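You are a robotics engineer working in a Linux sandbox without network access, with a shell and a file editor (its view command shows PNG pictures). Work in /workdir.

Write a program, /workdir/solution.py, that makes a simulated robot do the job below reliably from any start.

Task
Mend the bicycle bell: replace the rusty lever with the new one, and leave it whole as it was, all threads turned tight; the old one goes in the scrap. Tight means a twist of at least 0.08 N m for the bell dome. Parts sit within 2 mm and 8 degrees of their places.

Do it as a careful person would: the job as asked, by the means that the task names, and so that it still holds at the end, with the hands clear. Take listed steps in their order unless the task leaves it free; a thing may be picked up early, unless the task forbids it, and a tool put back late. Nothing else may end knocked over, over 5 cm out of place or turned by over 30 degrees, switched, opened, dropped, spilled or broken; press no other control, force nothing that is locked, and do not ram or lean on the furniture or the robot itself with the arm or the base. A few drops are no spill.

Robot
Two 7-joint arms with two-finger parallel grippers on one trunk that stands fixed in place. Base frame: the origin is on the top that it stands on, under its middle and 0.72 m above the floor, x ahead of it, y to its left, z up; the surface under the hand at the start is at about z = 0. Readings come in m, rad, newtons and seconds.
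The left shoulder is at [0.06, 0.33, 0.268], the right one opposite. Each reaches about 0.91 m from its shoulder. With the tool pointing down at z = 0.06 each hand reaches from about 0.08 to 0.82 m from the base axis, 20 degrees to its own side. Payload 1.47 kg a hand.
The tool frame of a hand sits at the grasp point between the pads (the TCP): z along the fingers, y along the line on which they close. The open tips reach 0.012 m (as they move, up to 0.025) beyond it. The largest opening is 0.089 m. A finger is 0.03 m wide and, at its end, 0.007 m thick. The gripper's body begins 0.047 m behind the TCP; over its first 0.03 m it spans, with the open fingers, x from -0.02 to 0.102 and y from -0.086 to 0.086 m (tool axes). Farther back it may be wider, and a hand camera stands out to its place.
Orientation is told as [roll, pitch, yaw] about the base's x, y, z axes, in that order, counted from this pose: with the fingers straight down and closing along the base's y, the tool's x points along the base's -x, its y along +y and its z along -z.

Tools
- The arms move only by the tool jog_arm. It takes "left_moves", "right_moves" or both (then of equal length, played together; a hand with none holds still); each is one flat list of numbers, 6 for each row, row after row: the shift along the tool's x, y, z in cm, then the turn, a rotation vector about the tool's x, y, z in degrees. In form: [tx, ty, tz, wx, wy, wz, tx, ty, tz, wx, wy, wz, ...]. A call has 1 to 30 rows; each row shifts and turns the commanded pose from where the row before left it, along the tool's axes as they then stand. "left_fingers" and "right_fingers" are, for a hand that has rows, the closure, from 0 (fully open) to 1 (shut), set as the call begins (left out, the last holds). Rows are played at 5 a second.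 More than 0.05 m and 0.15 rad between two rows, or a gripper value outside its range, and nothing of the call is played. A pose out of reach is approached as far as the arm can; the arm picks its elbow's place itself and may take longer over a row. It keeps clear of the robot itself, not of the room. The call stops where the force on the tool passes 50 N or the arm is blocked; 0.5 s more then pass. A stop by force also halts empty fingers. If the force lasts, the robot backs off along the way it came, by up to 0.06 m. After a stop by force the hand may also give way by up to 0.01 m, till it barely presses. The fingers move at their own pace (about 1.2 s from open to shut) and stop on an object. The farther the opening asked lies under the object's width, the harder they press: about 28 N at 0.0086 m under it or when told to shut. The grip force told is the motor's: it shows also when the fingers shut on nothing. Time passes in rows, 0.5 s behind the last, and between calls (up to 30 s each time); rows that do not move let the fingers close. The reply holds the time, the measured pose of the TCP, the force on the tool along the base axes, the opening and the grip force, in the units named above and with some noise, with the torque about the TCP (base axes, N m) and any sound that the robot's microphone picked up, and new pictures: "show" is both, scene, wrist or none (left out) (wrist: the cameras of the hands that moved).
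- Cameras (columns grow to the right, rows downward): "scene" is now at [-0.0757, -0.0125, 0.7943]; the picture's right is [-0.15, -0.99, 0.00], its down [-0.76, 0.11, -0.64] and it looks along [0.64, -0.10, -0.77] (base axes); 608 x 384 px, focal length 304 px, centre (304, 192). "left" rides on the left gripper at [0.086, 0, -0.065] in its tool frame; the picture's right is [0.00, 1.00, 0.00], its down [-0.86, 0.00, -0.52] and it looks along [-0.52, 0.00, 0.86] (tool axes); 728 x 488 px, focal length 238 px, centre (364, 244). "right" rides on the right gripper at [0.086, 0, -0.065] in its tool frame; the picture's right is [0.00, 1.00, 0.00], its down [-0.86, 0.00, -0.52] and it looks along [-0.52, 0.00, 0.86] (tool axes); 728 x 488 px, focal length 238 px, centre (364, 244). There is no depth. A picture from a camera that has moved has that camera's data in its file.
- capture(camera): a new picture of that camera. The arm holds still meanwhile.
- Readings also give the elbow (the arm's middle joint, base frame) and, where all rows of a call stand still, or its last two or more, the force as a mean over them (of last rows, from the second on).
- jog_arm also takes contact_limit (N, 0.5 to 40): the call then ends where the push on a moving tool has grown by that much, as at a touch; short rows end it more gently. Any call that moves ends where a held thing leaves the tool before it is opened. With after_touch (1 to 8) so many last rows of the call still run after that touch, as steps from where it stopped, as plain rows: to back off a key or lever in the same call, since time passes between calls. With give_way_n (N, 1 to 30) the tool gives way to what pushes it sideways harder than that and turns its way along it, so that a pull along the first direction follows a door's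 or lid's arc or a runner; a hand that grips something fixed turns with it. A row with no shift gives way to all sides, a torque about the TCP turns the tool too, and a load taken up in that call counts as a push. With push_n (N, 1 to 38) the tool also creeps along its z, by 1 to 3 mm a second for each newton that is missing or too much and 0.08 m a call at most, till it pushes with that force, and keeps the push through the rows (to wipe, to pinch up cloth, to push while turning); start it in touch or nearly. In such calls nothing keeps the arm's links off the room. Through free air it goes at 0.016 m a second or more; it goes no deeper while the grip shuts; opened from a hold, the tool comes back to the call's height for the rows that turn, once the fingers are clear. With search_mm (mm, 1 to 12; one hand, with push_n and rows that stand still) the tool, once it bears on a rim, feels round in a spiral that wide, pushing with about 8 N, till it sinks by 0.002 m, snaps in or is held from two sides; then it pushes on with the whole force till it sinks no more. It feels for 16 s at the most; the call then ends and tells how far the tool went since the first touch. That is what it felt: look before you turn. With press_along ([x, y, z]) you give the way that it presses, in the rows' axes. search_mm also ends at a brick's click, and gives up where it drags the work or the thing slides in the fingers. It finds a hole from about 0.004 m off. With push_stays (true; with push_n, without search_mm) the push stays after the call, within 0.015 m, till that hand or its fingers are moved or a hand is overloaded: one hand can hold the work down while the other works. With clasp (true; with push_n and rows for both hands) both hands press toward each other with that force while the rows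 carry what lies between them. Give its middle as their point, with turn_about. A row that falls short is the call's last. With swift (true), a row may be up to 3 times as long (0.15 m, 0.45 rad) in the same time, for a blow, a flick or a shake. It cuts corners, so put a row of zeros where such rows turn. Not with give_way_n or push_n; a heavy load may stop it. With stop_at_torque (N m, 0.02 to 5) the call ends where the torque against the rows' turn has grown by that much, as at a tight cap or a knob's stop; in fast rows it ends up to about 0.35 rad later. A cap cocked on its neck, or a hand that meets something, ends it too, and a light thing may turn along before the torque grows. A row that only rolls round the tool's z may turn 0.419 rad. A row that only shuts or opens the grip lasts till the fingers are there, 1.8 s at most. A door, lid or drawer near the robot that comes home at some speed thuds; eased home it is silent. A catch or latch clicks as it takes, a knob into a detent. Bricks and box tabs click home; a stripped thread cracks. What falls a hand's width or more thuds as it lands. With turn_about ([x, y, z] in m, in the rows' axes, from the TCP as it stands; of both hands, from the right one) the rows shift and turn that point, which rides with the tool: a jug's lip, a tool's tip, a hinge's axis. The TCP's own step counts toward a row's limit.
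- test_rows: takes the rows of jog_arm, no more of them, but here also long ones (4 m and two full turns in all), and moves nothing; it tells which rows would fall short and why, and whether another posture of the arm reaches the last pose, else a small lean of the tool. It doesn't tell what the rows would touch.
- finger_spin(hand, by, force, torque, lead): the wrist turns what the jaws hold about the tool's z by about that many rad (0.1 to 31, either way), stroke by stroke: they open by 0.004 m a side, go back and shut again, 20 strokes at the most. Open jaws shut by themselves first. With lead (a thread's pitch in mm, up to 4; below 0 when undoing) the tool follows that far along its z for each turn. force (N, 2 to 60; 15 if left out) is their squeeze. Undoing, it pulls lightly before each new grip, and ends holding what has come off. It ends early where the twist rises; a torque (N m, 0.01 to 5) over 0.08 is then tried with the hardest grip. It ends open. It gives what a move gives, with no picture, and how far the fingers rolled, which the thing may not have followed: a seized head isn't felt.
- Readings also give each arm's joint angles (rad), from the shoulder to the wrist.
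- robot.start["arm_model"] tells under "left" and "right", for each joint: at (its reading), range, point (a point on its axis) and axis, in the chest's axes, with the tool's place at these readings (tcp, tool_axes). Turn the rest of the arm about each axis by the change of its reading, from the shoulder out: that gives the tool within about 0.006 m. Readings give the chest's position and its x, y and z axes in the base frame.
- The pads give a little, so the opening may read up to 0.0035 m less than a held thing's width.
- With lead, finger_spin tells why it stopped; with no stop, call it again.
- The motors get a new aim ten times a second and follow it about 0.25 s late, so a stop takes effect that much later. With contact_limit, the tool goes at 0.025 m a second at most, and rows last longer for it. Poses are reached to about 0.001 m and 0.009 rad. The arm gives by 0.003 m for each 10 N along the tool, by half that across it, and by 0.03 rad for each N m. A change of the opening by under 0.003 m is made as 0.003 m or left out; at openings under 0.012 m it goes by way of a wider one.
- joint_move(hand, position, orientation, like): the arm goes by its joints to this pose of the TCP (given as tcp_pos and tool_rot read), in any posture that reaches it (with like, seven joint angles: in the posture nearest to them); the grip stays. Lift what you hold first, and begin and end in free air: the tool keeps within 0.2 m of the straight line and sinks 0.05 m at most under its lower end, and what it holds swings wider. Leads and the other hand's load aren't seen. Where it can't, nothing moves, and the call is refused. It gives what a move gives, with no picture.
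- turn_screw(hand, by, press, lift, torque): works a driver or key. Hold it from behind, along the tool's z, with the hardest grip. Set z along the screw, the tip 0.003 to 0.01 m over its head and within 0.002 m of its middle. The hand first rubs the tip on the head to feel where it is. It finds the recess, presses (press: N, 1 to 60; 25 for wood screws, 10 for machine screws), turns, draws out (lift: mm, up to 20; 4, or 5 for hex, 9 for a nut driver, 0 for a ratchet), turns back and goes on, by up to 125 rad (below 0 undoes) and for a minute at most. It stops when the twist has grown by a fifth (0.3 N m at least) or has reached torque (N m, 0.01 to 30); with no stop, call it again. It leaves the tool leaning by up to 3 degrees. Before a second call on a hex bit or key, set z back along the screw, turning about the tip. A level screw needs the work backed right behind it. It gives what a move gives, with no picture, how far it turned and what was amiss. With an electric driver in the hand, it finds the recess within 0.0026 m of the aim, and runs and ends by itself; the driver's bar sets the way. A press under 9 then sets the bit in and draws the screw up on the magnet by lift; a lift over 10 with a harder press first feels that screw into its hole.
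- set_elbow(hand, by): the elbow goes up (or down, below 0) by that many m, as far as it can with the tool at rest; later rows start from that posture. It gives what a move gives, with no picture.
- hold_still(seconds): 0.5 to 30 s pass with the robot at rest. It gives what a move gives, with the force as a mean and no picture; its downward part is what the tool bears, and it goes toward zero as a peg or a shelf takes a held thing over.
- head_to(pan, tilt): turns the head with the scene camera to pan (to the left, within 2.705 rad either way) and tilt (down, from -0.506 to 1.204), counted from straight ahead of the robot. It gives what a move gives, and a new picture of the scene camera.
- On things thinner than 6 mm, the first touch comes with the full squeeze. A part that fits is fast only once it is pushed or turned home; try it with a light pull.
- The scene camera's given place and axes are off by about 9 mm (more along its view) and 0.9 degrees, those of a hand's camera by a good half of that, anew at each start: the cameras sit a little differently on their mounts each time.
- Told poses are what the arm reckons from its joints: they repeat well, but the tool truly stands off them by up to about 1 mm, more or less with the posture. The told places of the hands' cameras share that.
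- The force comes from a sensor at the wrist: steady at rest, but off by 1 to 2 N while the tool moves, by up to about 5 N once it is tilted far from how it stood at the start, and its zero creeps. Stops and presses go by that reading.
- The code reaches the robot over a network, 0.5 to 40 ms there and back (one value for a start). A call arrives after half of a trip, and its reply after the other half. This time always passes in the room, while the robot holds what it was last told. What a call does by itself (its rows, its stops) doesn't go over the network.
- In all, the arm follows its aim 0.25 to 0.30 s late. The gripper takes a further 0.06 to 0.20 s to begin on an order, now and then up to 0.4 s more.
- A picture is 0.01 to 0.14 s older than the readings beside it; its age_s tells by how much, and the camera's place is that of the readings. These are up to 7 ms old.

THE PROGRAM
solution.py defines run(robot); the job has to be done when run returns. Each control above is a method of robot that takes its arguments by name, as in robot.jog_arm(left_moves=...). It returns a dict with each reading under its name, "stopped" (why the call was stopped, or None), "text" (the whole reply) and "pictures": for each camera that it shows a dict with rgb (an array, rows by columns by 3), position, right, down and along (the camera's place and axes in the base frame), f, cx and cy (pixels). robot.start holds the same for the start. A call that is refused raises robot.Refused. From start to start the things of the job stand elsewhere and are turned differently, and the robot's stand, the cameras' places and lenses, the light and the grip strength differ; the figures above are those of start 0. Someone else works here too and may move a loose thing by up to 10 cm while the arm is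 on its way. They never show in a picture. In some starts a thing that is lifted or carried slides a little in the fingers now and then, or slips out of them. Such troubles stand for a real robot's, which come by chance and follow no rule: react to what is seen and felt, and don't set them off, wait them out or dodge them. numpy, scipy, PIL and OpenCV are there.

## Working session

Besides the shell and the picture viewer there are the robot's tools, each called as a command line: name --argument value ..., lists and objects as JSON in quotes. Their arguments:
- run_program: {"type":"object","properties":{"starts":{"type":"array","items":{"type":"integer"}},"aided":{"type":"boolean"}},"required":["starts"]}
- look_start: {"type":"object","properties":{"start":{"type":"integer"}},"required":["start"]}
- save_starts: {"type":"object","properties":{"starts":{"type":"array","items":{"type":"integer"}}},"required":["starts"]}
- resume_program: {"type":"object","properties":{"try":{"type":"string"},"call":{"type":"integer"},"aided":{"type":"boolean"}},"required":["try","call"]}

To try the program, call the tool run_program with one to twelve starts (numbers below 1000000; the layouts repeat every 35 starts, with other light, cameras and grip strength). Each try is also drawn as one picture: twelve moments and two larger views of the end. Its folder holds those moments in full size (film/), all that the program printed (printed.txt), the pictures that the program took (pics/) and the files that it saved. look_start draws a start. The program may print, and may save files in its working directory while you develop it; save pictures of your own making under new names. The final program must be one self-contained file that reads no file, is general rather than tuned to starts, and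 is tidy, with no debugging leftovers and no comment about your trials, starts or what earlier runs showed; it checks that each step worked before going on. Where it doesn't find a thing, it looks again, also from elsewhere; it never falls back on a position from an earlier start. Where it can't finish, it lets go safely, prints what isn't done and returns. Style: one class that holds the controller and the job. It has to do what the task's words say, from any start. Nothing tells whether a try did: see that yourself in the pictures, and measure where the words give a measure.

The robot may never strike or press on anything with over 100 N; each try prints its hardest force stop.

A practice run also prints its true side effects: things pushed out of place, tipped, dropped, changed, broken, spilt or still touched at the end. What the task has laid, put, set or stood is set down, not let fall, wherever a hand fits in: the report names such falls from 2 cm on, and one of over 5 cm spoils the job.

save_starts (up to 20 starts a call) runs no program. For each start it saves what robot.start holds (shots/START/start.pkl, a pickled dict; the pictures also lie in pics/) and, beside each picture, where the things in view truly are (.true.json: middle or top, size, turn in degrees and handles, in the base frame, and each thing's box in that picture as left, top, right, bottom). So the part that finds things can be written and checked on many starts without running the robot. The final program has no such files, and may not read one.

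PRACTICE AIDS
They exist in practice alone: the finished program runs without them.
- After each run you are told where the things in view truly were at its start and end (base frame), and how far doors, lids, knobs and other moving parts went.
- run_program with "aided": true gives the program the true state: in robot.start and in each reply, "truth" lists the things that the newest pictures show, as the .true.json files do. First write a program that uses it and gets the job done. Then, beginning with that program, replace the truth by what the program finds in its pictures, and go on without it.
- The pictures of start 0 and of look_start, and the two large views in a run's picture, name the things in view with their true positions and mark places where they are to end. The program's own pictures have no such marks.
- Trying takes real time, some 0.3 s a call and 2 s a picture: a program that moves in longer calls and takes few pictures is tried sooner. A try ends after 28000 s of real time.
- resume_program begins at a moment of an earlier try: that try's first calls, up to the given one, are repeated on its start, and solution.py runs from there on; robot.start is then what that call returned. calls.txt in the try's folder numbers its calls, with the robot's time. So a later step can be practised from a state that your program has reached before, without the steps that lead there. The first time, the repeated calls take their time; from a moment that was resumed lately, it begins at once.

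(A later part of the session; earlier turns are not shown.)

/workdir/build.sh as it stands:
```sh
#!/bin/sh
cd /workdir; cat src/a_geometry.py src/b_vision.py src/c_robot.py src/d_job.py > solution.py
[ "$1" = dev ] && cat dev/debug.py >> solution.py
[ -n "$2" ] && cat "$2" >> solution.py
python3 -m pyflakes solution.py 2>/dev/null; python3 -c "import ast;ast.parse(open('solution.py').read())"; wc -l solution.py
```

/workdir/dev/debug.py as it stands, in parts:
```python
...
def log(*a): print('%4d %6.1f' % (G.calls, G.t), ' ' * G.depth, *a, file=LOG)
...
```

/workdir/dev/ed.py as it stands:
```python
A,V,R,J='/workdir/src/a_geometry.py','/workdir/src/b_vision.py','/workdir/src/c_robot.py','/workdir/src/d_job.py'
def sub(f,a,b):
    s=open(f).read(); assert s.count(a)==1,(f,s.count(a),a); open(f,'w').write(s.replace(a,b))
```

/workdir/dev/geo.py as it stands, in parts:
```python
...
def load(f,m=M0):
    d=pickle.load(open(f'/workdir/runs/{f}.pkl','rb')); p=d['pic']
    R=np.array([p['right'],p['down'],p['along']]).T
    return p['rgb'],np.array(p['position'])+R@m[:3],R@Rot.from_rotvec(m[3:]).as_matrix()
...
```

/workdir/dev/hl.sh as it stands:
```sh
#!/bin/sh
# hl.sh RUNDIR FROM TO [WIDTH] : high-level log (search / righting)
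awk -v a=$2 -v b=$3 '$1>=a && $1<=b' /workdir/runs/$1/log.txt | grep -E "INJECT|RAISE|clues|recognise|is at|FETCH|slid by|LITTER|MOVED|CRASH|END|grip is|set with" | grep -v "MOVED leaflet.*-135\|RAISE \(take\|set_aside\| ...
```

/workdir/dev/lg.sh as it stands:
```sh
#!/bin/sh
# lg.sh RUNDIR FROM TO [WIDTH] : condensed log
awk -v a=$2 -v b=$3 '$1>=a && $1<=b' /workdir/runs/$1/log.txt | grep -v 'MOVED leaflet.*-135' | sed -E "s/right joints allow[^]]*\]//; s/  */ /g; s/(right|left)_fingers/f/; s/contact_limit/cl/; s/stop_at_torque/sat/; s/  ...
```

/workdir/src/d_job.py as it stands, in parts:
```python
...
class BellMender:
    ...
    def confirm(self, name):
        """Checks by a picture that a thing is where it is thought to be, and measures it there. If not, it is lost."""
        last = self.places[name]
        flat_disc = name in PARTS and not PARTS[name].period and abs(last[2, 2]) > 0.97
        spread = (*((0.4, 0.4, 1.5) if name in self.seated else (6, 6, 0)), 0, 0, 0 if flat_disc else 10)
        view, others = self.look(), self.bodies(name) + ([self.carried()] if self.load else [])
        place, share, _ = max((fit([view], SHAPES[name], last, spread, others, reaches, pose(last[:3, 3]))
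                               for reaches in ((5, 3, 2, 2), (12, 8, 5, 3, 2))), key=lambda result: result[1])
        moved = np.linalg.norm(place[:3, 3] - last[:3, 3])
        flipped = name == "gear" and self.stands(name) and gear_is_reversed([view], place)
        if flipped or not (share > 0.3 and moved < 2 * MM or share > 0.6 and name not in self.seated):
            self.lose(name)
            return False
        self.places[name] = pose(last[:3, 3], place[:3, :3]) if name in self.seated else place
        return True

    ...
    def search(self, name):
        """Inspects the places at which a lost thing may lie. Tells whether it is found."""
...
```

```bash
cd /workdir; sh dev/lg.sh 046_start219 138 245 200 | grep -v "^ *[0-9]* [0-9.]* fit \|look v" | cut -c1-170 | head -130
```

```text
 138 190.8 . r 8 {f: 0.0} (300.6 -260.0 189.5 y106.1 t0.1) F [0.1 -0.2 0.1] Tz 0.0 w88.8 
 139 191.7 . r set_e 0 {by: 0.3} (300.5 -259.9 189.7 y106.3 t0.0) F [0.3 -0.2 0.2] Tz -0.01 w88.8 
 140 193.9 . r 8 {f: 0.0} (300.7 -260.1 189.4 y61.3 t0.1) F [0.2 0. 0.2] Tz 0.0 w88.8 
 141 194.9 . r set_e 0 {by: 0.3} (300.5 -260.1 189.5 y61.4 t0.3) F [0.3 -0.1 0.4] Tz 0.0 w88.8 
 142 194.9 clues dome 0.22(300.5 -549.7 -0.5 y0.0 t0.0) TRUE [0.297, -0.296, 0.07] y-116.0 t65
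 142 194.9 INSPECT dome
 144 196.6 . r 4 {f: 0.0} (300.1 -259.4 145.8 y60.9 t0.3) F [0.1 -0.2 0.3] Tz 0.0 w88.8 
 147 198.8 . r 8 {f: 0.0} (301.0 -259.4 145.5 y106.0 t0.2) F [0.1 -0.2 0.3] Tz 0.0 w88.8 
 148 201.0 . r 8 {f: 0.0} (299.9 -260.0 146.2 y151.4 t0.1) F [0.1 -0.2 0.3] Tz 0.0 w88.8 
 151 203.2 . r 8 {f: 0.0} (299.7 -260.0 145.5 y-163.8 t0.2) F [0.2 -0.1 0.3] Tz 0.0 w88.8 
 152 205.4 . r 8 {f: 0.0} (300.5 -259.8 146.2 y-118.5 t0.3) F [0.2 -0.1 0.2] Tz 0.01 w88.8 
 155 207.7 . r 8 {f: 0.0} (300.5 -260.4 145.4 y-73.6 t0.1) F [0.2 -0.2 0.3] Tz 0.0 w88.8 
 156 208.7 . r set_e 0 {by: 0.3} (300.5 -260.3 145.4 y-73.8 t0.2) F [0.3 -0.1 0.3] Tz -0.01 w88.8 
 157 210.9 . r 8 {f: 0.0} (301.0 -259.4 146.1 y-28.7 t0.3) F [0. -0.2 0.3] Tz -0.01 w88.8 
 158 211.9 . r set_e 0 {by: 0.3} (300.8 -259.5 145.7 y-28.8 t0.1) F [0.1 -0.1 0.2] Tz 0.0 w88.8 
 159 211.9 recognise [4, 5, 6, 7] 0.91 (285.8 -298.7 64.2 y13.2 t65.0)
 159 211.9 is at (285.8 -298.7 64.2 y127.9 t65.0) tilt 65 mid (293.2 -297.7 66.5 y0.0 t0.0) False TRUE [0.297, -0.296, 0.07] y-116.0 t65
 159 211.9 -> inspect True
 159 211.9 -> search True
 159 211.9 SET_ASIDE dome
 159 211.9 TAKE dome
 159 211.9 FETCH dome
 159 211.9 PICK dome
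 161 226.3 . r 12 {f: 0.24} (299.6 -278.3 145.6 y-100.9 t0.3) F [0.1 0. 0.4] Tz 0.0 w67.5 
 162 229.0 . r 11 {f: 0.24} (297.6 -295.8 128.4 y-166.9 t0.1) F [0.3 -0.3 0.4] Tz -0.02 w67.5 
 162 229.0 CONFIRM dome
 163 229.0 -> confirm True
 163 229.0 CLOSE_ON dome
 164 230.0 . r 1 {f: 0.24} (298.0 -295.6 114.0 y-165.8 t0.1) F [-0.2 0. 0.5] Tz -0.01 w67.5 
 165 231.9 . r 7 {cl: 4} (298.2 -295.3 82.6 y-165.8 t0.1) F [0.4 0. 0.5] Tz 0.0 w67.5 
 166 233.5 . r 1 {f: 0.47} (298.3 -295.3 82.4 y-165.8 t0.1) F [0.3 -0.3 0.9] Tz 0.01 w58.0 
 167 233.5 MOVED striker [0.28, -0.3, 0.075] -131.0 0 -> [0.28, -0.3, 0.075] -126.0 0
 167 234.6 . r 3 (297.6 -295.4 127.5 y-165.9 t0.1) F [0.4 -0.2 -0.3] Tz 0.0 w56.3 TRUE [0.299, -0.295, 0.113] y-143.0 t47
 167 234.6 -> pick True
 167 234.6 LAY_DOWN
 167 234.6 REACH_SPOT
 169 239.4 . r 13 (318.0 -212.9 156.9 y151.8 t39.2) F [0. -0.5 -1.1] Tz 0.04 w56.3 TRUE [0.327, -0.217, 0.146] y168.0 t8
 170 242.3 . r 12 (314.3 -150.7 57.7 y123.1 t64.9) F [-0.9 -1.2 -0.8] Tz 0.18 w56.3 TRUE [0.322, -0.162, 0.052] y140.0 t18
 171 242.3 HAS_SLID
 171 242.3 slid by [-5.5 -5.2 0.3 -13.4 14.1 0.1] TRUE [0.322, -0.162, 0.052] y140.0 t18
 171 242.3 -> has_slid True
 171 242.3 REACH_SPOT
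 173 244.8 . r 5 (314.3 -151.2 61.6 y122.7 t45.0) F [-0.5 -0.7 -0.6] Tz 0.07 w56.3 TRUE [0.321, -0.16, 0.052] y139.0 t2
 174 244.8 HAS_SLID
 174 244.8 -> has_slid False
 175 247.4 . r 7 {cl: 4} (313.8 -151.1 30.0 y123.6 t45.3) F [-0.4 -0.9 -0.6] Tz 0.08 w56.3 TRUE [0.321, -0.16, 0.02] y140.0 t2
 176 249.1 . r 11 {cl: 2} (314.0 -151.0 25.8 y123.6 t45.3) F [-0.6 -1. 0.] Tz 0.09 w56.3 STOP 6  TRUE [0.321, -0.16, 0.016] y140.0 t2
 176 249.1 LET_GO
 177 250.3 . r 1 {f: 0.24} (314.0 -151.0 25.8 y123.6 t45.3) F [-0.4 -0.9 -0.2] Tz 0.09 w68.3 
 178 251.4 . r 3 (314.0 -151.3 36.0 y123.3 t44.9) F [0. -0.9 -0.1] Tz 0.07 w68.3 
 179 252.6 . r 3 (313.5 -151.6 85.8 y123.5 t44.9) F [-0.3 -0.7 -0.2] Tz 0.06 w68.3 
 179 252.6 CONFIRM dome
 180 252.6 -> confirm True
 180 252.6 PICK dome
 182 256.4 . r 15 {f: 0.24} (320.3 -160.7 69.8 y80.6 t0.2) F [0.3 -0.3 0.1] Tz 0.01 w68.3 
 182 256.4 CONFIRM dome
 183 256.4 -> confirm True
 183 256.4 CLOSE_ON dome
 184 257.5 . r 1 {f: 0.24} (320.0 -158.8 54.0 y80.7 t0.1) F [0.5 0.1 0.6] Tz 0.01 w68.3 
 185 259.2 . r 6 {cl: 4} (320.0 -159.5 24.2 y80.7 t0.1) F [0.2 -0.2 0.] Tz 0.0 w68.3 
 186 260.8 . r 1 {f: 0.47} (320.1 -159.3 24.6 y80.7 t0.1) F [0.3 -0.1 0.6] Tz 0.0 w58.0 
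 187 261.9 . r 3 (320.0 -159.7 70.1 y80.7 t0.1) F [0.3 0. -0.2] Tz -0.01 w58.0 TRUE [0.32, -0.16, 0.058] y139.0 t0
 187 261.9 -> pick True
 187 261.9 LAY_DOWN
 187 261.9 REACH_SPOT
 189 263.2 . r 3 (320.1 -159.5 59.1 y80.7 t0.4) F [0.3 -0.1 0.1] Tz 0.0 w58.0 TRUE [0.32, -0.16, 0.047] y139.0 t1
 190 263.2 HAS_SLID
 190 263.2 -> has_slid False
 191 265.6 . r 6 {cl: 4} (319.4 -160.5 29.7 y80.7 t0.1) F [0.3 -0.1 0.] Tz 0.0 w58.0 TRUE [0.32, -0.161, 0.018] y139.0 t0
 192 267.9 . r 12 {cl: 2} (320.1 -160.2 24.5 y80.7 t0.1) F [0.1 0. 0.6] Tz -0.01 w58.0 STOP 8  TRUE [0.32, -0.16, 0.013] y139.0 t0
 192 267.9 LET_GO
 193 269.0 . r 1 {f: 0.24} (320.1 -160.2 24.5 y80.7 t0.1) F [0.2 -0.1 0.4] Tz 0.01 w68.0 
 194 270.1 . r 3 (319.9 -159.9 34.4 y80.7 t0.1) F [0.3 -0.2 0.2] Tz -0.01 w68.0 
 195 271.3 . r 3 (319.8 -160.5 84.6 y80.7 t0.1) F [0.3 -0.2 0.1] Tz -0.01 w68.0 
 195 271.3 CONFIRM dome
 196 271.3 -> confirm True
 196 271.3 SET_ASIDE striker
 196 271.3 TAKE striker
 196 271.3 REACH_SEAT striker
 198 274.1 . r 10 {f: 0.76} (279.6 -294.2 162.1 y90.1 t0.2) F [0.3 0. 0.3] Tz -0.01 w21.6 
 198 274.1 CONFIRM striker
 199 274.1 -> confirm True
 199 274.1 CLOSE_ON striker
 200 275.2 . r 2 {f: 0.76} (279.7 -294.1 132.5 y89.3 t0.1) F [-0.3 0. 0.3] Tz 0.0 w21.6 
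 201 277.3 . r 7 {cl: 4} (279.9 -293.8 108.9 y89.3 t0.0) F [0.2 0. 0.8] Tz 0.0 w21.6 STOP 7  
 201 277.3 RAISE close_on the fingers did not get hold of the striker
 201 277.3 RAISE take the fingers did not get hold of the striker
 201 277.3 RAISE set_aside the fingers did not get hold of the striker
 201 277.3 RECOVER striker
 202 278.4 . r 1 {f: 0.63} (279.8 -293.8 108.8 y89.3 t0.0) F [0.2 -0.1 0.3] Tz 0.0 w32.5 
 203 281.2 . r 11 {cl: 10} (279.6 -294.3 159.7 y89.3 t0.0) F [0.1 0. 0.1] Tz -0.01 w32.5 
 203 281.2 USE right
 204 283.1 . r 7 (279.1 -293.5 359.5 y89.3 t0.1) F [0.2 -0.2 0.2] Tz 0.01 w32.5 
 205 284.5 . r joint 0 (308.1 -296.1 360.1 y52.6 t0.0) F [0. -0.1 0.2] Tz 0.0 w32.5 
 205 284.5 SEARCH striker
 205 284.5 INSPECT striker
 207 287.9 . r 10 {f: 0.0} (279.4 -300.5 145.3 y52.7 t0.1) F [0. -0.1 0.5] Tz 0.01 w88.8 
 210 290.2 . r 8 {f: 0.0} (278.6 -300.8 144.9 y97.8 t0.3) F [0. -0.2 0.4] Tz -0.01 w88.8 
 211 292.3 . r 8 {f: 0.0} (280.4 -300.3 146.4 y142.7 t0.2) F [0.2 -0.1 0.5] Tz -0.01 w88.8 
 214 294.6 . r 8 {f: 0.0} (280.0 -300.3 146.4 y-172.1 t0.3) F [0.3 -0.1 0.2] Tz 0.0 w88.8 
 215 296.7 . r 8 {f: 0.0} (279.2 -300.1 146.2 y-127.4 t0.1) F [0.3 -0.2 0.5] Tz 0.0 w88.8 
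 216 297.7 . r set_e 0 {by: 0.3} (279.2 -300.3 146.0 y-127.5 t0.1) F [0.3 -0.1 0.2] Tz -0.01 w88.8 
 219 300.0 . r 8 {f: 0.0} (279.1 -300.0 145.3 y-82.4 t0.1) F [0.2 -0.1 0.3] Tz 0.0 w88.8 
 220 301.3 . r set_e 0 {by: 0.3} (279.0 -300.1 145.4 y-82.5 t0.2) F [0.3 -0.2 0.4] Tz -0.01 w88.8 
 221 303.4 . r 8 {f: 0.0} (279.2 -300.4 145.4 y-37.1 t0.3) F [0.3 -0.3 0.4] Tz -0.01 w88.8 
 222 304.6 . r set_e 0 {by: 0.3} (279.3 -300.3 145.4 y-37.2 t0.2) F [0.1 -0.3 0.4] Tz -0.01 w88.8 
 223 304.6 recognise [16, 17, 18, 19] 0.88 (279.4 -300.5 65.5 y53.8 t0.0)
 223 304.6 is at (279.5 -300.2 65.5 y-126.2 t0.0) tilt 0 mid (279.5 -300.2 74.7 y0.0 t0.0) True TRUE [0.28, -0.3, 0.075] y-126.0 t0
 223 304.6 -> inspect True
 223 304.6 -> search True
 223 304.6 SET_ASIDE striker
 223 304.6 TAKE striker
 223 304.6 REACH_SEAT striker
 225 315.6 . r 14 {f: 0.76} (280.6 -299.0 162.1 y-124.9 t0.3) F [0.2 -0.2 0.3] Tz 0.01 w21.3 
 226 319.0 . r 14 {f: 0.76} (281.7 -297.2 162.7 y141.5 t0.3) F [0.2 -0.1 0.3] Tz -0.01 w21.3 
 227 320.3 . r set_e 0 {by: 0.3} (281.6 -297.3 162.8 y141.6 t0.1) F [0.3 0. 0.3] Tz 0.0 w21.3 
 228 323.6 . r 14 {f: 0.76} (283.7 -294.8 162.4 y53.6 t0.2) F [0.1 -0.1 0.4] Tz -0.01 w21.3 
 229 324.7 . r set_e 0 {by: 0.3} (283.6 -294.9 162.1 y53.7 t0.1) F [0.2 -0.1 0.2] Tz -0.01 w21.3 
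 229 324.7 CONFIRM striker
 230 324.7 -> confirm True
 230 324.7 CLOSE_ON striker
 231 325.9 . r 2 {f: 0.76} (282.2 -295.7 131.8 y53.7 t0.2) F [0.2 -0.3 0.1] Tz 0.0 w21.3 
 232 327.6 . r 6 {cl: 4} (283.1 -295.5 103.5 y53.7 t0.3) F [0.4 -0.3 0.5] Tz -0.01 w21.3 
 233 328.8 . r 1 {f: 0.99} (282.9 -295.6 103.3 y53.7 t0.3) F [0.2 -0.1 0.3] Tz 0.0 w11.2 
 234 330.9 . r 8 {cl: 10} (282.9 -295.8 138.0 y53.7 t0.3) F [0.1 -0.3 0.] Tz 0.0 w11.2 TRUE [0.28, -0.3, 0.11] y-126.0 t0
 234 330.9 LAY_DOWN
 234 330.9 REACH_SPOT
 236 334.1 . r 12 (240.0 -113.5 72.5 y94.3 t0.0) F [0.4 -0.4 0.3] Tz -0.01 w11.2 TRUE [0.241, -0.119, 0.044] y-86.0 t0
 237 334.1 HAS_SLID
 237 334.1 -> has_slid False
```

```bash
cd /workdir; sh dev/lg.sh 046_start219 199 199 200; echo; for r in runs/04[0-5]*; do awk '/CONFIRM striker/{c=1;best=0;next} c&&/fit striker/{for(i=1;i<=NF;i++) if($i=="share"&&$(i+1)>best){best=$(i+1);z=$(i+4)}} c&&/-> confirm/{print best, (z>50?"seat":"table"), $NF; c=0}' $r/log.txt; done | sort | awk '$2=="seat"' | awk '{printf "%s%s ", $1, ($3=="True"?"":"F")}'; echo; echo lever; for r in runs/04[0-5]*; do awk '/CONFIRM new lever/{c=1;best=0;next} c&&/fit new lever/{for(i=1;i<=NF;i++) if($i=="share"&&$(i+1)>best){best=$(i+1);z=$(i+4)}} c&&/-> confirm/{print best, (z>50?"seat":"table"), $NF; c=0}' $r/log.txt; done | sort | awk '$2=="seat"' | awk '{printf "%s%s ", $1, ($3=="True"?"":"F")}'
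```

```text
 199 274.1 look v15
 199 274.1 fit striker v15 share 0.30 (279.7 -300.2 66.1 y-90.8 t0.0) moved [-0.0 0.2 0.6 0.0 0.0 -0.8] TRUE [0.28, -0.3, 0.075] y-126.0 t0
 199 274.1 fit striker v15 share 0.32 (279.7 -300.2 66.1 y-90.8 t0.0) moved [-0.0 0.2 0.6 0.0 0.0 -0.8] TRUE [0.28, -0.3, 0.075] y-126.0 t0
 199 274.1 -> confirm True
 199 274.1 CLOSE_ON striker

0.88 0.89 0.91 0.91 0.91 0.92 0.92 0.92 0.92 0.92 0.93 0.93 0.93 0.93 0.94 0.94 0.94 0.94 0.94 0.94 0.94 0.94 0.94 0.94 0.95 0.95 0.95 0.95 0.95 0.95 0.95 0.95 0.95 0.95 0.95 0.95 0.95 0.95 0.95 0.95 0.95 0.95 0.95 0.95 0.95 0.95 0.96 0.96 0.96 0.96 0.96 0.96 0.96 0.96 0.96 0.96 0.96 0.96 0.96 0.96 0.96 0.96 0.96 0.96 0.96 0.97 0.97 0.97 0.97 0.97 0.97 0.97 0.97 0.97 0.97 0.97 0.97 0.97 0.97 0.97 0.97 0.97 0.97 0.97 0.98 0.98 0.98 0.98 0.98 0.98 0.98 0.98 0.98 0.98 0.98 0.98 0.98 0.98 0.98 0.98 0.98 0.98 0.98 0.98 0.98 0.98 0.98 0.99 0.99 0.99 0.99 0.99 0.99 0.99 0.99 0.99 0.99 0.99 0.99 0.99 0.99 0.99 1.00 1.00 1.00 1.00 1.00 1.00 1.00 1.00 
lever
0.59 0.62 0.66 0.68 0.71 0.72 0.73 0.73 0.73 0.76 0.76 0.76 0.76 0.77 0.77 0.77 0.78 0.79 0.79 0.79 0.80 0.80 0.80 0.80 0.81 0.81 0.81 0.82 0.82 0.82 0.83 0.83 0.83 0.83 0.83 0.83 0.84 0.84 0.84 0.84 0.85 0.85 0.85 0.85 0.85 0.85 0.85 0.86 0.86 0.86 0.86 0.86 0.86 0.86 0.86 0.86 0.86 0.86 0.87 0.87 0.87 0.87 0.87 0.87 0.88 0.88 0.88 0.88 0.88 0.88 0.88 0.89 0.89 0.89 0.89 0.89 0.89 0.90 0.90 0.90 0.90 0.90 0.90 0.90 0.90 0.91 0.91 0.91 0.91 0.91 0.91 0.91 0.91 0.92 0.92 0.92 0.93 0.93 0.93 0.93 0.93 0.94 0.94 0.94 0.94 0.94 0.94 0.94 0.95 0.95 0.95 0.96 0.97 0.97 0.97 0.97 0.97 0.97 0.97 0.97 0.97 0.97 0.97 0.98 1.00 1.00 1.00 1.00 1.00 
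```

```bash
cd /workdir; cat > /tmp/t2.py <<'E'
import glob,re,collections
D=collections.defaultdict(list)
for f in sorted(glob.glob('/workdir/runs/0[34][0-9]*/log.txt')):
    if int(f.split('/')[3][:3])<37: continue
    c=None
    for l in open(f):
        m=re.search(r'CONFIRM (.*)',l)
        if m: c=m.group(1).strip(); best=(0,0,''); continue
        if c:
            m=re.search(r'fit .* share (\S+) \((\S+) (\S+) (\S+) ',l)
            if m and float(m.group(1))>best[0]: best=(float(m.group(1)),float(m.group(4)),l)
            if '-> confirm' in l:
                D[c,best[1]>50].append((best[0],'True' in l,f.split('/')[3],l.split()[0],best[2])); c=None
for k,v in sorted(D.items()):
    v.sort(); print(k,len(v),' '.join('%.2f%s'%(s[0],'' if s[1] else 'F') for s in v if s[0]<0.62))
for k,v in sorted(D.items()):
    for s in v:
        if s[1] and s[0]<0.5: print(s[2],re.sub(' +',' ',s[4]).strip()[:190])
E
python3 /tmp/t2.py
```

```text
('dome', False) 124 0.05F 0.06F 0.60
('dome', True) 66 
('gear', False) 144 0.00F 0.49F 0.61
('gear', True) 108 0.47 0.48 0.50 0.56 0.56 0.57 0.57 0.61 0.61
('new lever', False) 157 0.23F 0.28F 0.38F
('new lever', True) 172 0.53 0.59 0.61
('rusty lever', False) 61 0.34F
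('rusty lever', True) 58 
('striker', False) 153 0.23F 0.25F 0.27F 0.31F
('striker', True) 170 0.32
('tray', False) 58 0.47
039_start66 221 319.7 fit gear v33 share 0.47 (564.9 -73.5 66.0 y168.5 t0.0) moved [0.1 0.2 0.4 0.0 0.0 -0.0] TRUE [0.565, -0.074, 0.072] y6.0 t0
042_start210 193 278.4 fit gear v28 share 0.48 (565.0 -73.4 66.2 y164.1 t0.0) moved [0.1 -0.1 1.0 0.0 0.0 -0.0] TRUE [0.565, -0.074, 0.072] y1.0 t0
046_start219 199 274.1 fit striker v15 share 0.32 (279.7 -300.2 66.1 y-90.8 t0.0) moved [-0.0 0.2 0.6 0.0 0.0 -0.8] TRUE [0.28, -0.3, 0.075] y-126.0 t0
044_start213 420 512.1 fit tray v71 share 0.47 (290.8 -558.1 3.8 y89.6 t4.1) moved [-1.7 -1.0 0.1 -0.0 -0.0 -0.1] TRUE [0.29, -0.56, 0.012] y-90.0 t0
```

```bash
cd /workdir; python3 - <<'E'
exec(open('/workdir/dev/ed.py').read())
sub(J, "if flipped or not (share > 0.3 and moved", "if flipped or not (share > 0.4 and moved")
E
awk 'length>120' src/*.py; ./build.sh dev
```

```text
1777 solution.py
```

run_program --starts '[222,223,224,225,226,227,228,229,230,231,232,233]' --aided true

```text
start 222: the program ran to its end; ended at 487 s after 299 calls; force stops 0; side effects: none; picture: runs/047_start222/film.png
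truly, at the start (base frame, m): new lever middle [0.379, 0.0, 0.007], turned 48.0 degrees; bell dome middle [0.55, -0.07, 0.084], turned 0.0 degrees; rusty lever middle [0.544, -0.098, 0.073], turned 0.0 degrees; bikebell scrap top [0.81, -0.06, 0.004], turned 0.0 degrees; leaflet middle [0.64, 0.242, 0.133], turned -4.0 degrees
truly, at the end (base frame, m): new lever middle [0.544, -0.098, 0.073], turned 0.0 degrees; bell dome middle [0.55, -0.07, 0.084], turned 6.0 degrees; rusty lever middle [0.812, -0.058, 0.011], turned -10.0 degrees; bikebell scrap top [0.81, -0.06, 0.004], turned 0.0 degrees; scrap middle [0.81, -0.06, 0.012], turned 0.0 degrees; leaflet middle [0.64, 0.242, 0.133], turned -4.0 degrees
Mishap: the gear slipped out of the fingers.
The bell is mended and the rusty lever is in the scrap.

start 223: the program ran to its end; ended at 528 s after 336 calls; force stops 0; side effects: none; picture: runs/047_start223/film.png
truly, at the start (base frame, m): new lever middle [0.363, -0.376, 0.007], turned 114.0 degrees; bell dome middle [0.28, -0.3, 0.084], turned -90.0 degrees; bikebell scrap top [0.29, -0.56, 0.004], turned -90.0 degrees; leaflet middle [0.6, -0.359, 0.133], turned -85.0 degrees; scrap middle [0.29, -0.56, 0.012], turned -90.0 degrees
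truly, at the end (base frame, m): new lever middle [0.252, -0.294, 0.073], turned -89.0 degrees; bell dome middle [0.28, -0.3, 0.084], turned -86.0 degrees; rusty lever middle [0.288, -0.559, 0.011], turned -151.0 degrees; bikebell scrap top [0.29, -0.56, 0.004], turned -90.0 degrees; scrap middle [0.29, -0.56, 0.012], turned -90.0 degrees; leaflet middle [0.6, -0.359, 0.133], turned -85.0 degrees
Mishap: the new lever is not where it was.
The bell is mended and the rusty lever is in the scrap.

start 224: the program ran to its end; ended at 600 s after 400 calls; force stops 0; side effects: none; picture: runs/047_start224/film.png
truly, at the start (base frame, m): new lever middle [0.11, -0.175, 0.007], turned 134.0 degrees; bell dome middle [0.28, -0.3, 0.084], turned -90.0 degrees; rusty lever middle [0.252, -0.294, 0.073], turned -90.0 degrees; bikebell scrap top [0.29, -0.56, 0.004], turned -90.0 degrees; scrap middle [0.29, -0.56, 0.012], turned -90.0 degrees; leaflet middle [0.539, -0.274, 0.133], turned -75.0 degrees
truly, at the end (base frame, m): new lever middle [0.252, -0.294, 0.073], turned -90.0 degrees; bell dome middle [0.28, -0.3, 0.084], turned -145.0 degrees; rusty lever middle [0.287, -0.56, 0.011], turned -151.0 degrees; bikebell scrap top [0.29, -0.56, 0.004], turned -90.0 degrees; leaflet middle [0.539, -0.274, 0.133], turned -75.0 degrees; scrap middle [0.29, -0.56, 0.012], turned -90.0 degrees
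Mishap: the new lever slipped out of the fingers.
Mishap: the dome does not sit in the fingers as it should.
Mishap: the dome slipped out of the fingers.
The bell is mended and the rusty lever is in the scrap.

start 225: the program ran to its end; ended at 515 s after 343 calls; force stops 0; side effects: none; picture: runs/047_start225/film.png
truly, at the start (base frame, m): new lever middle [0.247, -0.213, 0.007], turned -7.0 degrees; bell dome middle [0.28, -0.3, 0.084], turned -90.0 degrees; rusty lever middle [0.252, -0.294, 0.073], turned -90.0 degrees; bikebell scrap top [0.29, -0.56, 0.004], turned -90.0 degrees; scrap middle [0.29, -0.56, 0.012], turned -90.0 degrees; leaflet middle [0.583, -0.386, 0.133], turned -103.0 degrees
truly, at the end (base frame, m): new lever middle [0.252, -0.294, 0.073], turned -90.0 degrees; bell dome middle [0.28, -0.3, 0.084], turned -86.0 degrees; rusty lever middle [0.289, -0.559, 0.011], turned -151.0 degrees; bikebell scrap top [0.29, -0.56, 0.004], turned -90.0 degrees; scrap middle [0.29, -0.56, 0.012], turned -90.0 degrees; leaflet middle [0.583, -0.386, 0.133], turned -103.0 degrees
Mishap: the dome has slid in the fingers.
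The bell is mended and the rusty lever is in the scrap.

start 226: the program ran to its end; ended at 451 s after 291 calls; force stops 0; side effects: none; picture: runs/047_start226/film.png
truly, at the start (base frame, m): new lever middle [0.299, 0.052, 0.007], turned -108.0 degrees; bell dome middle [0.55, -0.07, 0.084], turned 0.0 degrees; rusty lever middle [0.544, -0.098, 0.073], turned 0.0 degrees; bikebell scrap top [0.81, -0.06, 0.004], turned 0.0 degrees; leaflet middle [0.652, 0.216, 0.133], turned -10.0 degrees
truly, at the end (base frame, m): new lever middle [0.544, -0.098, 0.073], turned 0.0 degrees; bell dome middle [0.55, -0.07, 0.084], turned 4.0 degrees; rusty lever middle [0.814, -0.06, 0.011], turned -11.0 degrees; bikebell scrap top [0.81, -0.06, 0.004], turned 0.0 degrees; scrap middle [0.81, -0.06, 0.012], turned 0.0 degrees; leaflet middle [0.652, 0.216, 0.133], turned -10.0 degrees
The bell is mended and the rusty lever is in the scrap.

start 227: the program ran to its end; ended at 593 s after 376 calls; force stops 0; side effects: none; picture: runs/047_start227/film.png
truly, at the start (base frame, m): new lever middle [0.6, -0.18, 0.007], turned 43.0 degrees; bell dome middle [0.55, -0.07, 0.084], turned 0.0 degrees; rusty lever middle [0.544, -0.098, 0.073], turned 0.0 degrees; bikebell scrap top [0.81, -0.06, 0.004], turned 0.0 degrees; leaflet middle [0.626, 0.248, 0.133], turned -2.0 degrees
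truly, at the end (base frame, m): new lever middle [0.544, -0.098, 0.073], turned 0.0 degrees; bell dome middle [0.55, -0.07, 0.084], turned 5.0 degrees; rusty lever middle [0.813, -0.058, 0.011], turned -11.0 degrees; bikebell scrap top [0.81, -0.06, 0.004], turned 0.0 degrees; scrap middle [0.81, -0.06, 0.012], turned 0.0 degrees; leaflet middle [0.626, 0.248, 0.133], turned -2.0 degrees
Mishap: the new lever slipped out of the fingers.
The bell is mended and the rusty lever is in the scrap.

start 228: the program ran to its end; ended at 429 s after 275 calls; force stops 0; side effects: none; picture: runs/047_start228/film.png
truly, at the start (base frame, m): new lever middle [0.675, -0.181, 0.007], turned -119.0 degrees; bell dome middle [0.55, -0.07, 0.084], turned 0.0 degrees; rusty lever middle [0.544, -0.098, 0.073], turned 0.0 degrees; bikebell scrap top [0.81, -0.06, 0.004], turned 0.0 degrees; leaflet middle [0.674, 0.148, 0.133], turned 3.0 degrees
truly, at the end (base frame, m): new lever middle [0.544, -0.098, 0.073], turned 0.0 degrees; bell dome middle [0.55, -0.07, 0.084], turned -30.0 degrees; rusty lever middle [0.812, -0.06, 0.011], turned -11.0 degrees; bikebell scrap top [0.81, -0.06, 0.004], turned 0.0 degrees; leaflet middle [0.674, 0.148, 0.133], turned 3.0 degrees; scrap middle [0.81, -0.06, 0.012], turned 0.0 degrees
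The bell is mended and the rusty lever is in the scrap.

start 229: the program ran to its end; ended at 440 s after 278 calls; force stops 0; side effects: none; picture: runs/047_start229/film.png
truly, at the start (base frame, m): new lever middle [0.457, -0.208, 0.007], turned -174.0 degrees; bell dome middle [0.55, -0.07, 0.084], turned 0.0 degrees; rusty lever middle [0.544, -0.098, 0.073], turned 0.0 degrees; bikebell scrap top [0.567, -0.191, 0.004], turned 118.0 degrees; scrap middle [0.567, -0.191, 0.012], turned 118.0 degrees; leaflet middle [0.69, 0.13, 0.133], turned -13.0 degrees
truly, at the end (base frame, m): new lever middle [0.544, -0.098, 0.073], turned -1.0 degrees; bell dome middle [0.55, -0.07, 0.084], turned -27.0 degrees; rusty lever middle [0.568, -0.191, 0.011], turned -9.0 degrees; bikebell scrap top [0.567, -0.191, 0.004], turned 118.0 degrees; scrap middle [0.567, -0.191, 0.012], turned 118.0 degrees; leaflet middle [0.69, 0.13, 0.133], turned -13.0 degrees
The bell is mended and the rusty lever is in the scrap.

start 230: the program ran to its end; ended at 700 s after 1300 calls; force stops 0; side effects: none; picture: runs/047_start230/film.png
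truly, at the start (base frame, m): new lever middle [0.178, -0.225, 0.007], turned 97.0 degrees; bell dome middle [0.28, -0.3, 0.084], turned -90.0 degrees; rusty lever middle [0.252, -0.294, 0.073], turned -90.0 degrees; bikebell scrap top [0.29, -0.56, 0.004], turned -90.0 degrees; leaflet middle [0.537, -0.41, 0.133], turned -96.0 degrees; scrap middle [0.29, -0.56, 0.012], turned -90.0 degrees
truly, at the end (base frame, m): new lever middle [0.164, -0.296, 0.007], turned 59.0 degrees; double gear middle [0.381, -0.4, 0.006], turned -104.0 degrees; striker middle [0.361, -0.2, 0.009], turned -76.0 degrees; bell dome middle [0.381, -0.3, 0.013], turned -90.0 degrees; rusty lever middle [0.288, -0.561, 0.011], turned -152.0 degrees; bikebell scrap top [0.29, -0.56, 0.004], turned -90.0 degrees
Mishap: the new lever is not where it was.
Mishap: neither hand gets at the new lever.
Mishap: neither hand gets at the new lever.
Mishap: neither hand gets at the new lever.
Mishap: neither hand gets at the new lever.
CRASH Cap('too many calls')

start 231: the program ran to its end; ended at 438 s after 279 calls; force stops 0; side effects: none; picture: runs/047_start231/film.png
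truly, at the start (base frame, m): new lever middle [0.263, -0.188, 0.007], turned -55.0 degrees; bell dome middle [0.28, -0.3, 0.084], turned -90.0 degrees; rusty lever middle [0.252, -0.294, 0.073], turned -90.0 degrees; bikebell scrap top [0.29, -0.56, 0.004], turned -90.0 degrees; scrap middle [0.29, -0.56, 0.012], turned -90.0 degrees; leaflet middle [0.487, -0.327, 0.133], turned -93.0 degrees
truly, at the end (base frame, m): new lever middle [0.252, -0.294, 0.073], turned -89.0 degrees; bell dome middle [0.28, -0.3, 0.084], turned -130.0 degrees; rusty lever middle [0.289, -0.559, 0.011], turned -151.0 degrees; bikebell scrap top [0.29, -0.56, 0.004], turned -90.0 degrees; leaflet middle [0.487, -0.327, 0.133], turned -93.0 degrees; scrap middle [0.29, -0.56, 0.012], turned -90.0 degrees
The bell is mended and the rusty lever is in the scrap.

start 232: the program ran to its end; ended at 442 s after 280 calls; force stops 0; side effects: none; picture: runs/047_start232/film.png
truly, at the start (base frame, m): new lever middle [0.443, -0.161, 0.007], turned -71.0 degrees; bell dome middle [0.55, -0.07, 0.084], turned 0.0 degrees; rusty lever middle [0.544, -0.098, 0.073], turned 0.0 degrees; bikebell scrap top [0.81, -0.06, 0.004], turned 0.0 degrees; leaflet middle [0.641, 0.157, 0.133], turned -2.0 degrees
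truly, at the end (base frame, m): new lever middle [0.544, -0.098, 0.073], turned 0.0 degrees; bell dome middle [0.55, -0.07, 0.084], turned 2.0 degrees; rusty lever middle [0.813, -0.058, 0.011], turned -11.0 degrees; bikebell scrap top [0.81, -0.06, 0.004], turned 0.0 degrees; leaflet middle [0.641, 0.157, 0.133], turned -2.0 degrees; scrap middle [0.81, -0.06, 0.012], turned 0.0 degrees
The bell is mended and the rusty lever is in the scrap.

start 233: the program ran to its end; ended at 434 s after 281 calls; force stops 0; side effects: none; picture: runs/047_start233/film.png
truly, at the start (base frame, m): new lever middle [0.399, 0.014, 0.007], turned 9.0 degrees; bell dome middle [0.55, -0.07, 0.084], turned 0.0 degrees; rusty lever middle [0.544, -0.098, 0.073], turned 0.0 degrees; bikebell scrap top [0.81, -0.06, 0.004], turned 0.0 degrees; leaflet middle [0.585, 0.235, 0.133], turned -13.0 degrees
truly, at the end (base frame, m): new lever middle [0.544, -0.098, 0.073], turned -1.0 degrees; bell dome middle [0.55, -0.07, 0.084], turned 2.0 degrees; rusty lever middle [0.814, -0.058, 0.011], turned -11.0 degrees; bikebell scrap top [0.81, -0.06, 0.004], turned 0.0 degrees; scrap middle [0.81, -0.06, 0.012], turned 0.0 degrees; leaflet middle [0.585, 0.235, 0.133], turned -13.0 degrees
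The bell is mended and the rusty lever is in the scrap.
```

```bash
cd /workdir; python3 dev/verdict.py 047 2>&1 | tail -15; sh dev/hl.sh 047_start230 1 520 170 | head -30; grep -n "~" runs/047_start230/log.txt | sed -n 1,12p | cut -c1-260
```

```text
047_start222 L12 ok  299 y-13 the gear slipped out of the fingers
047_start223 L13 ok  336 y+1 the new lever is not where it was
047_start224 L14 ok  400 y+2 the new lever slipped out of the fingers; the dome does not sit in the fingers as it should; the dome slipped out of the fingers
047_start225 L15 ok  343 y+1 the dome has slid in the fingers
047_start226 L16 ok  291 y+3 
047_start227 L17 ok  376 y+1 the new lever slipped out of the fingers
047_start228 L18 ok  275 y+1 
047_start229 L19 ok  278 y+1 
047_start230 L20 BAD 1301 lev 110mm y+149 t0 | gea 150mm y-14 t0 | str 145mm y+14 t0 | dom 123mm y+0 t0 the new lever is not where it was; neither hand gets at the new lever; neither hand gets at the new lever; neither hand gets at the new lever; neither hand gets at the new lever; p('too many calls')
047_start231 L21 ok  279 y+1 
047_start232 L22 ok  280 y+1 
047_start233 L23 ok  281 y+2 
45 clues tray 0.95(290 -563 -0 y90 t0) 0.09(234 -419 -0 y70 t0) TRUE [0.29,-0.56,0.012] y-90 t0
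45 clues new lever 0.78(168 -229 -0 y-10 t0) 0.27(354 -699 -0 y-150 t0) 0.20(398 -697 -0 y-160 t0) TRUE [0.178,-0.225,0.007] y97 t0
92 MOVED bell dome [0.28,-0,0.086] -87 0 -> [0.279,-0,0.09] -88 0
96 slid by [0 0 2 0 0 0] TRUE [0.381,-0.301,0.049] y-90 t1
116 slid by [-5 0 -7 -0 17 0] TRUE [0.36,-0.196,0.037] y-75 t18
159 FETCH new lever
164 MOVED new lever [0.178,-0.225,0.007] 97 0 -> [0.17,-0.265,0.007] 77 0
166 MOVED new lever [0.17,-0.265,0.007] 77 0 -> [0.164,-0.296,0.007] 59 0
187 recognise [23,24,25,26] 0.00 None
205 clues new lever 0.60(156 -292 13 y-78 t90) 0.39(-29 -695 13 y161 t90) 0.30(351 -686 13 y-168 t90) TRUE [0.164,-0.296,0.007] y59 t0
223 recognise [31,32,33,34] 0.89 (152 -294 -0 y-50 t0)
223 is at (152 -294 -0 y-50 t0) tilt 0 mid (161 -297 6 y0 t0) False TRUE [0.164,-0.296,0.007] y59 t0
223 FETCH new lever
474 recognise [38,39,40,41] 0.92 (152 -294 -0 y-50 t0)
474 is at (152 -294 -0 y-50 t0) tilt 0 mid (161 -297 6 y0 t0) False TRUE [0.164,-0.296,0.007] y59 t0
474 FETCH new lever
374: 224  312.4        ~ right hand would fall short: row 11, 12, 14 (row 11: the arm would meet the robot's body; short by 0.003 m and 0.0 rad; no clear posture reaches the last pose from here)
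375: 225  312.4        ~ right hand would fall short: row 17, 19, 20, 22 (row 17: the arm would meet the robot's body; short by 0.004 m and 0.052 rad; no clear posture reaches the last pose from here)
376: 226  312.4        ~ right hand would fall short: row 20, 21, 22, 23, 24 (row 20: the arm would meet the robot's body; short by 0.005 m and 0.175 rad; no clear posture reaches the last pose from here)
377: 227  312.4        ~ right hand would fall short: row 23 (row 23: the arm would meet the robot's body; short by 0.039 m and 0.0 rad; no clear posture reaches the last pose from here)
378: 228  312.4        ~ right hand would fall short: row 13, 14, 15, 16, 17, 18, 19, 20 (row 13: the arm would meet the robot's body; short by 0.002 m and 0.105 rad; no clear posture reaches the last pose from here; it does 
379: 229  312.4        ~ right hand would fall short: row 11 (row 11: the arm would meet the robot's body; short by 0.04 m and 0.0 rad; no clear posture reaches the last pose from here)
380: 230  312.4        ~ right hand would fall short: row 13, 14, 15, 16, 17, 18, 19 (row 13: the arm would meet the robot's body; short by 0.006 m and 0.297 rad; no clear posture reaches the last pose from here)
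381: 231  312.4        ~ right hand would fall short: row 12, 13, 14, 15, 16, 17, 18, 19 (row 12: the arm would meet the robot's body; short by 0.006 m and 0.209 rad; no clear posture reaches the last pose from here)
382: 232  312.4        ~ right hand would fall short: row 13, 14, 15, 16, 17, 18, 19, 20 (row 13: the arm would meet the robot's body; short by 0.006 m and 0.262 rad; no clear posture reaches the last pose from here)
383: 233  312.4        ~ right hand would fall short: row 13, 14, 15, 16, 17, 18, 19, 20, 21 (row 13: the arm would meet the robot's body; short by 0.007 m and 0.279 rad; no clear posture reaches the last pose from here)
384: 234  312.4        ~ right hand would fall short: row 16, 17, 18, 19, 21, 22, 24 (row 16: the arm would meet the robot's body; short by 0.004 m and 0.052 rad; no clear posture reaches the last pose from here)
396: 246  341.2       ~ left hand would fall short: row 11, 12, 13 (row 11: the arm would meet the other arm; short by 0.01 m and 0.105 rad; no clear posture reaches the last pose from here)
```

View /workdir/runs/047_start230/film.png

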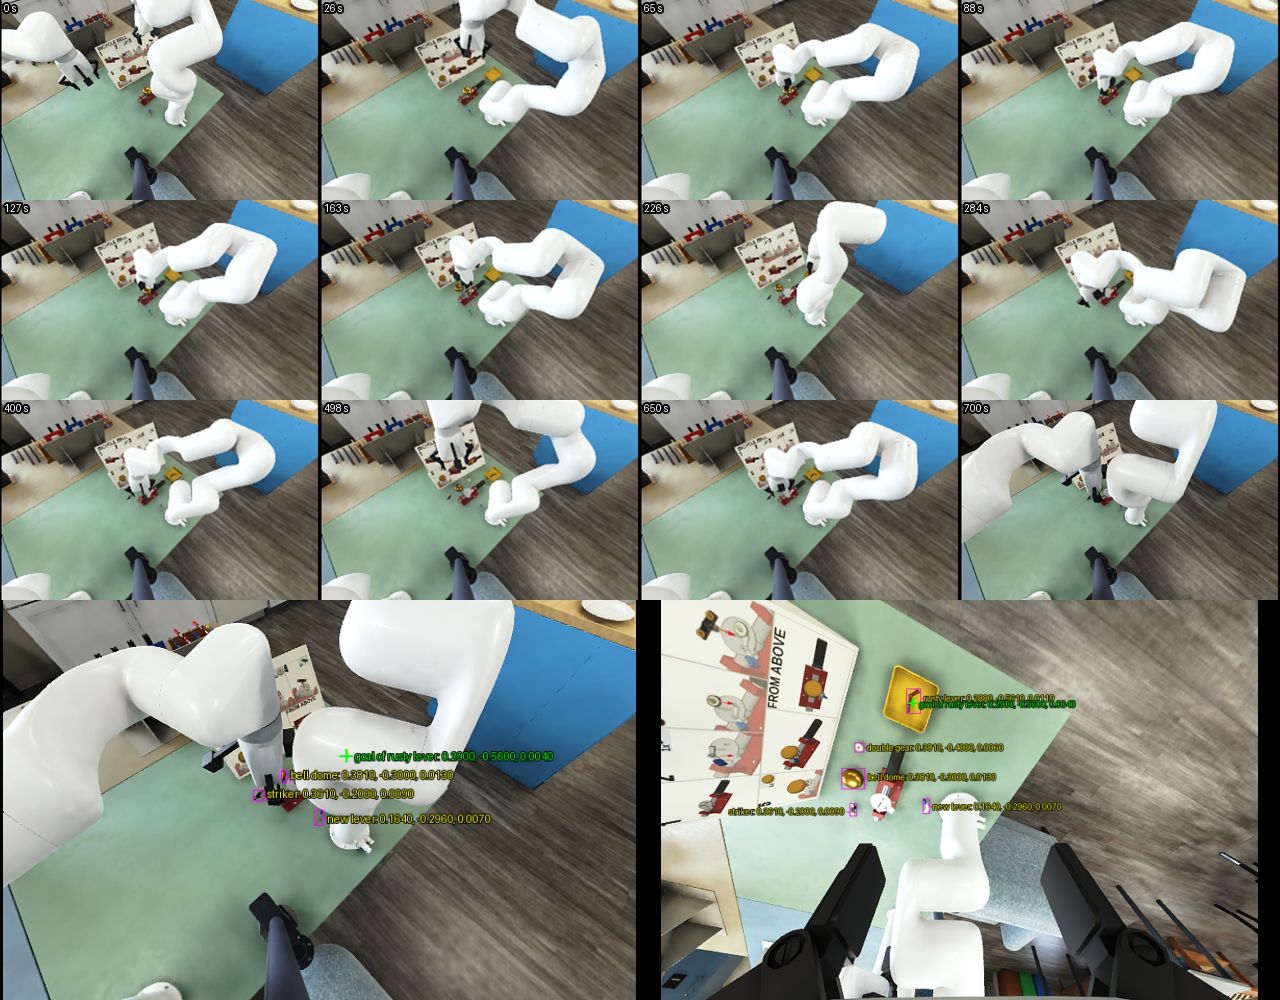

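```bash
cd /workdir; sh dev/lg.sh 047_start230 156 166 220 | grep -v "^ *[0-9]* [0-9.]* fit \|look v" | cut -c1-220; awk '$1>=224 && $1<=474' runs/047_start230/log.txt | grep "~" | sed -E 's/.*~ (left|right) hand would fall short: row ([0-9, ]+) \(row [0-9]+: ([^;]*); short by ([0-9.]+) m and ([0-9.]+) rad;(.*)/\1 \3 |\6/' | cut -c1-110 | sort | uniq -c | sort -rn | head -20; grep -c . runs/047_start230/calls.txt
```

```text
 156 225.5 . r 1 {f: 0.8} (291.0 -540.6 36.2 y98.8 t6.1) F [-0.1 -0.3 0.] Tz 0.0 w18.0 
 157 226.5 . r 2 (291.3 -541.1 46.7 y98.8 t6.1) F [-0.2 -0.3 -0.2] Tz -0.01 w18.0 
 158 227.6 . r 3 (291.5 -540.6 96.7 y98.8 t6.0) F [0. -0.4 -0.2] Tz 0.0 w18.0 
 158 227.6 CONFIRM rusty lever
 159 227.6 -> confirm True
 159 227.6 INSTALL new lever
 159 227.6 TAKE new lever
 159 227.6 PICK new lever
 159 227.6 -> pick False
 159 227.6 FETCH new lever
 159 227.6 PICK new lever
 161 232.0 . r 15 {f: 0.8} (314.4 -404.9 125.9 y-174.4 t1.2) F [-0.2 -0.1 -0.1] Tz 0.0 w18.0 
 162 235.3 . r 14 {f: 0.8} (273.6 -296.9 127.0 y-87.2 t9.0) F [-0.2 -0.2 0.2] Tz -0.01 w18.0 
 163 236.6 . r set_e 0 {by: 0.3} (273.9 -296.9 127.4 y-87.3 t9.0) F [-0.2 -0.2 0.] Tz -0.01 w18.0 
 164 236.6 MOVED new lever [0.178, -0.225, 0.007] 97.0 0 -> [0.17, -0.265, 0.007] 77.0 0
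 164 240.0 . r 14 {f: 0.8} (211.6 -240.5 72.3 y-12.7 t15.0) F [-0.2 -0.3 0.1] Tz -0.01 w18.0 
 164 240.0 CONFIRM new lever
 165 240.0 -> confirm False
 165 240.0 RAISE pick the new lever is not where it was
 165 240.0 RAISE fetch the new lever is not where it was
 165 240.0 RAISE take the new lever is not where it was
 165 240.0 RAISE install the new lever is not where it was
 165 240.0 RECOVER new lever
 166 240.0 MOVED new lever [0.17, -0.265, 0.007] 77.0 0 -> [0.164, -0.296, 0.007] 59.0 0
 166 241.2 . r 1 {f: 0.67} (211.6 -240.5 72.4 y-12.8 t14.9) F [-0.2 0. 0.1] Tz 0.0 w28.8 
     18 left the arm would meet the other arm | no clear posture reaches the l
     15 left the arm would meet the other arm | no clear posture reaches the last pose from her
     15 left the arm would meet the other arm | no clear posture reaches the last 
     12 left the arm would meet the other arm | no clear posture reaches the last pose from here)
     12 left the arm would meet the other arm | no clear posture reaches the last pose from he
     12 left the arm would meet the other arm | no clear posture reaches the last p
     11 left the arm would meet the other arm | no clear posture reaches t
     10 right the arm would meet the robot's body | no clear posture reaches the last pose from here)
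      8 left the arm would meet the other arm | no clear posture reaches the last pose from
      8 left the arm would meet the other arm | no clear posture reaches the last pose
      8 left the arm would meet the other arm | no clear posture reaches the la
      7 left the arm would meet the other arm | no clear posture r
      6 left the arm would meet the other arm | no clear posture reaches the last pose fro
      6 left the arm would meet the other arm | no clear posture reaches the last pos
      5 left the arm would meet the other arm | no clear posture reaches th
      5 left the arm would meet the other arm | no clear posture reaches 
      5 left the arm would meet the other arm | no cle
      4 left the arm would meet the other arm | no clear posture reaches the last pose from h
      4 left the arm would meet the other arm | no clear posture reaches the 
      4 left the arm would meet the other arm | no clear postu
1300
```

```bash
cd /workdir; python3 - <<'E'
import pickle,glob,numpy as np
s=pickle.load(open(sorted(glob.glob('shots/*/start.pkl'))[0],'rb'))
m=s['arm_model']['right']
for k,v in m.items(): print(k,np.round(v,3).tolist())
E
python3 - <<'E'
import glob,re
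# where did the helper move things, over all dev runs?
import numpy as np
for f in sorted(glob.glob('/workdir/runs/0[2-4][0-9]*/log.txt')):
    L=[l for l in open(f) if 'MOVED new lever' in l]
    out=[]
    for l in L:
        m=re.search(r'\[(.*?)\].*-> \[(.*?)\]',l); a,b=(np.array(eval(x)) for x in m.groups())
        if a[2]<.008 and b[2]<.008 and np.linalg.norm(a-b)>.02: out.append((a,b))
    if out:
        a,b=out[0][0],out[-1][1]
        r=min(np.hypot(b[0]-.06,b[1]-y) for y in (.33,-.33))
        if r<.25: print(f.split('/')[3],a[:2],b[:2],'r %.3f'%r)
E
```

```text
at [1.261, -0.787, -0.718, 2.223, -0.484, 1.564, -2.43]
range [[-3.054, 3.054], [-2.025, 2.059], [-3.054, 3.054], [-0.052, 3.159], [-3.054, 3.054], [-1.658, 3.107], [-3.054, 3.054]]
point [[0.06, -0.33, 0.0], [0.06, -0.33, 0.0], [-0.003, -0.528, 0.207], [0.038, -0.511, 0.235], [0.322, -0.315, 0.302], [0.322, -0.315, 0.302], [0.379, -0.266, 0.205]]
axis [[0.0, 0.0, 1.0], [-0.952, 0.305, 0.0], [-0.216, -0.674, 0.706], [-0.576, 0.672, 0.466], [0.758, 0.652, -0.004], [-0.652, 0.758, 0.0], [0.001, 0.002, -1.0]]
035_start46 [ 0.165 -0.176] [ 0.108 -0.194] r 0.144
047_start230 [ 0.178 -0.225] [ 0.164 -0.296] r 0.109Traceback (most recent call last):
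  File "<stdin>", line 4, in <module>
    return _wrapfunc(a, 'round', decimals=decimals, out=out)
    return _wrapit(obj, method, *args, **kwds)
    result = getattr(arr, method)(*args, **kwds)
numpy._core._exceptions._UFuncOutputCastingError: Cannot cast ufunc 'multiply' output from dtype('float64') to dtype('bool') with casting rule 'same_kind'
```

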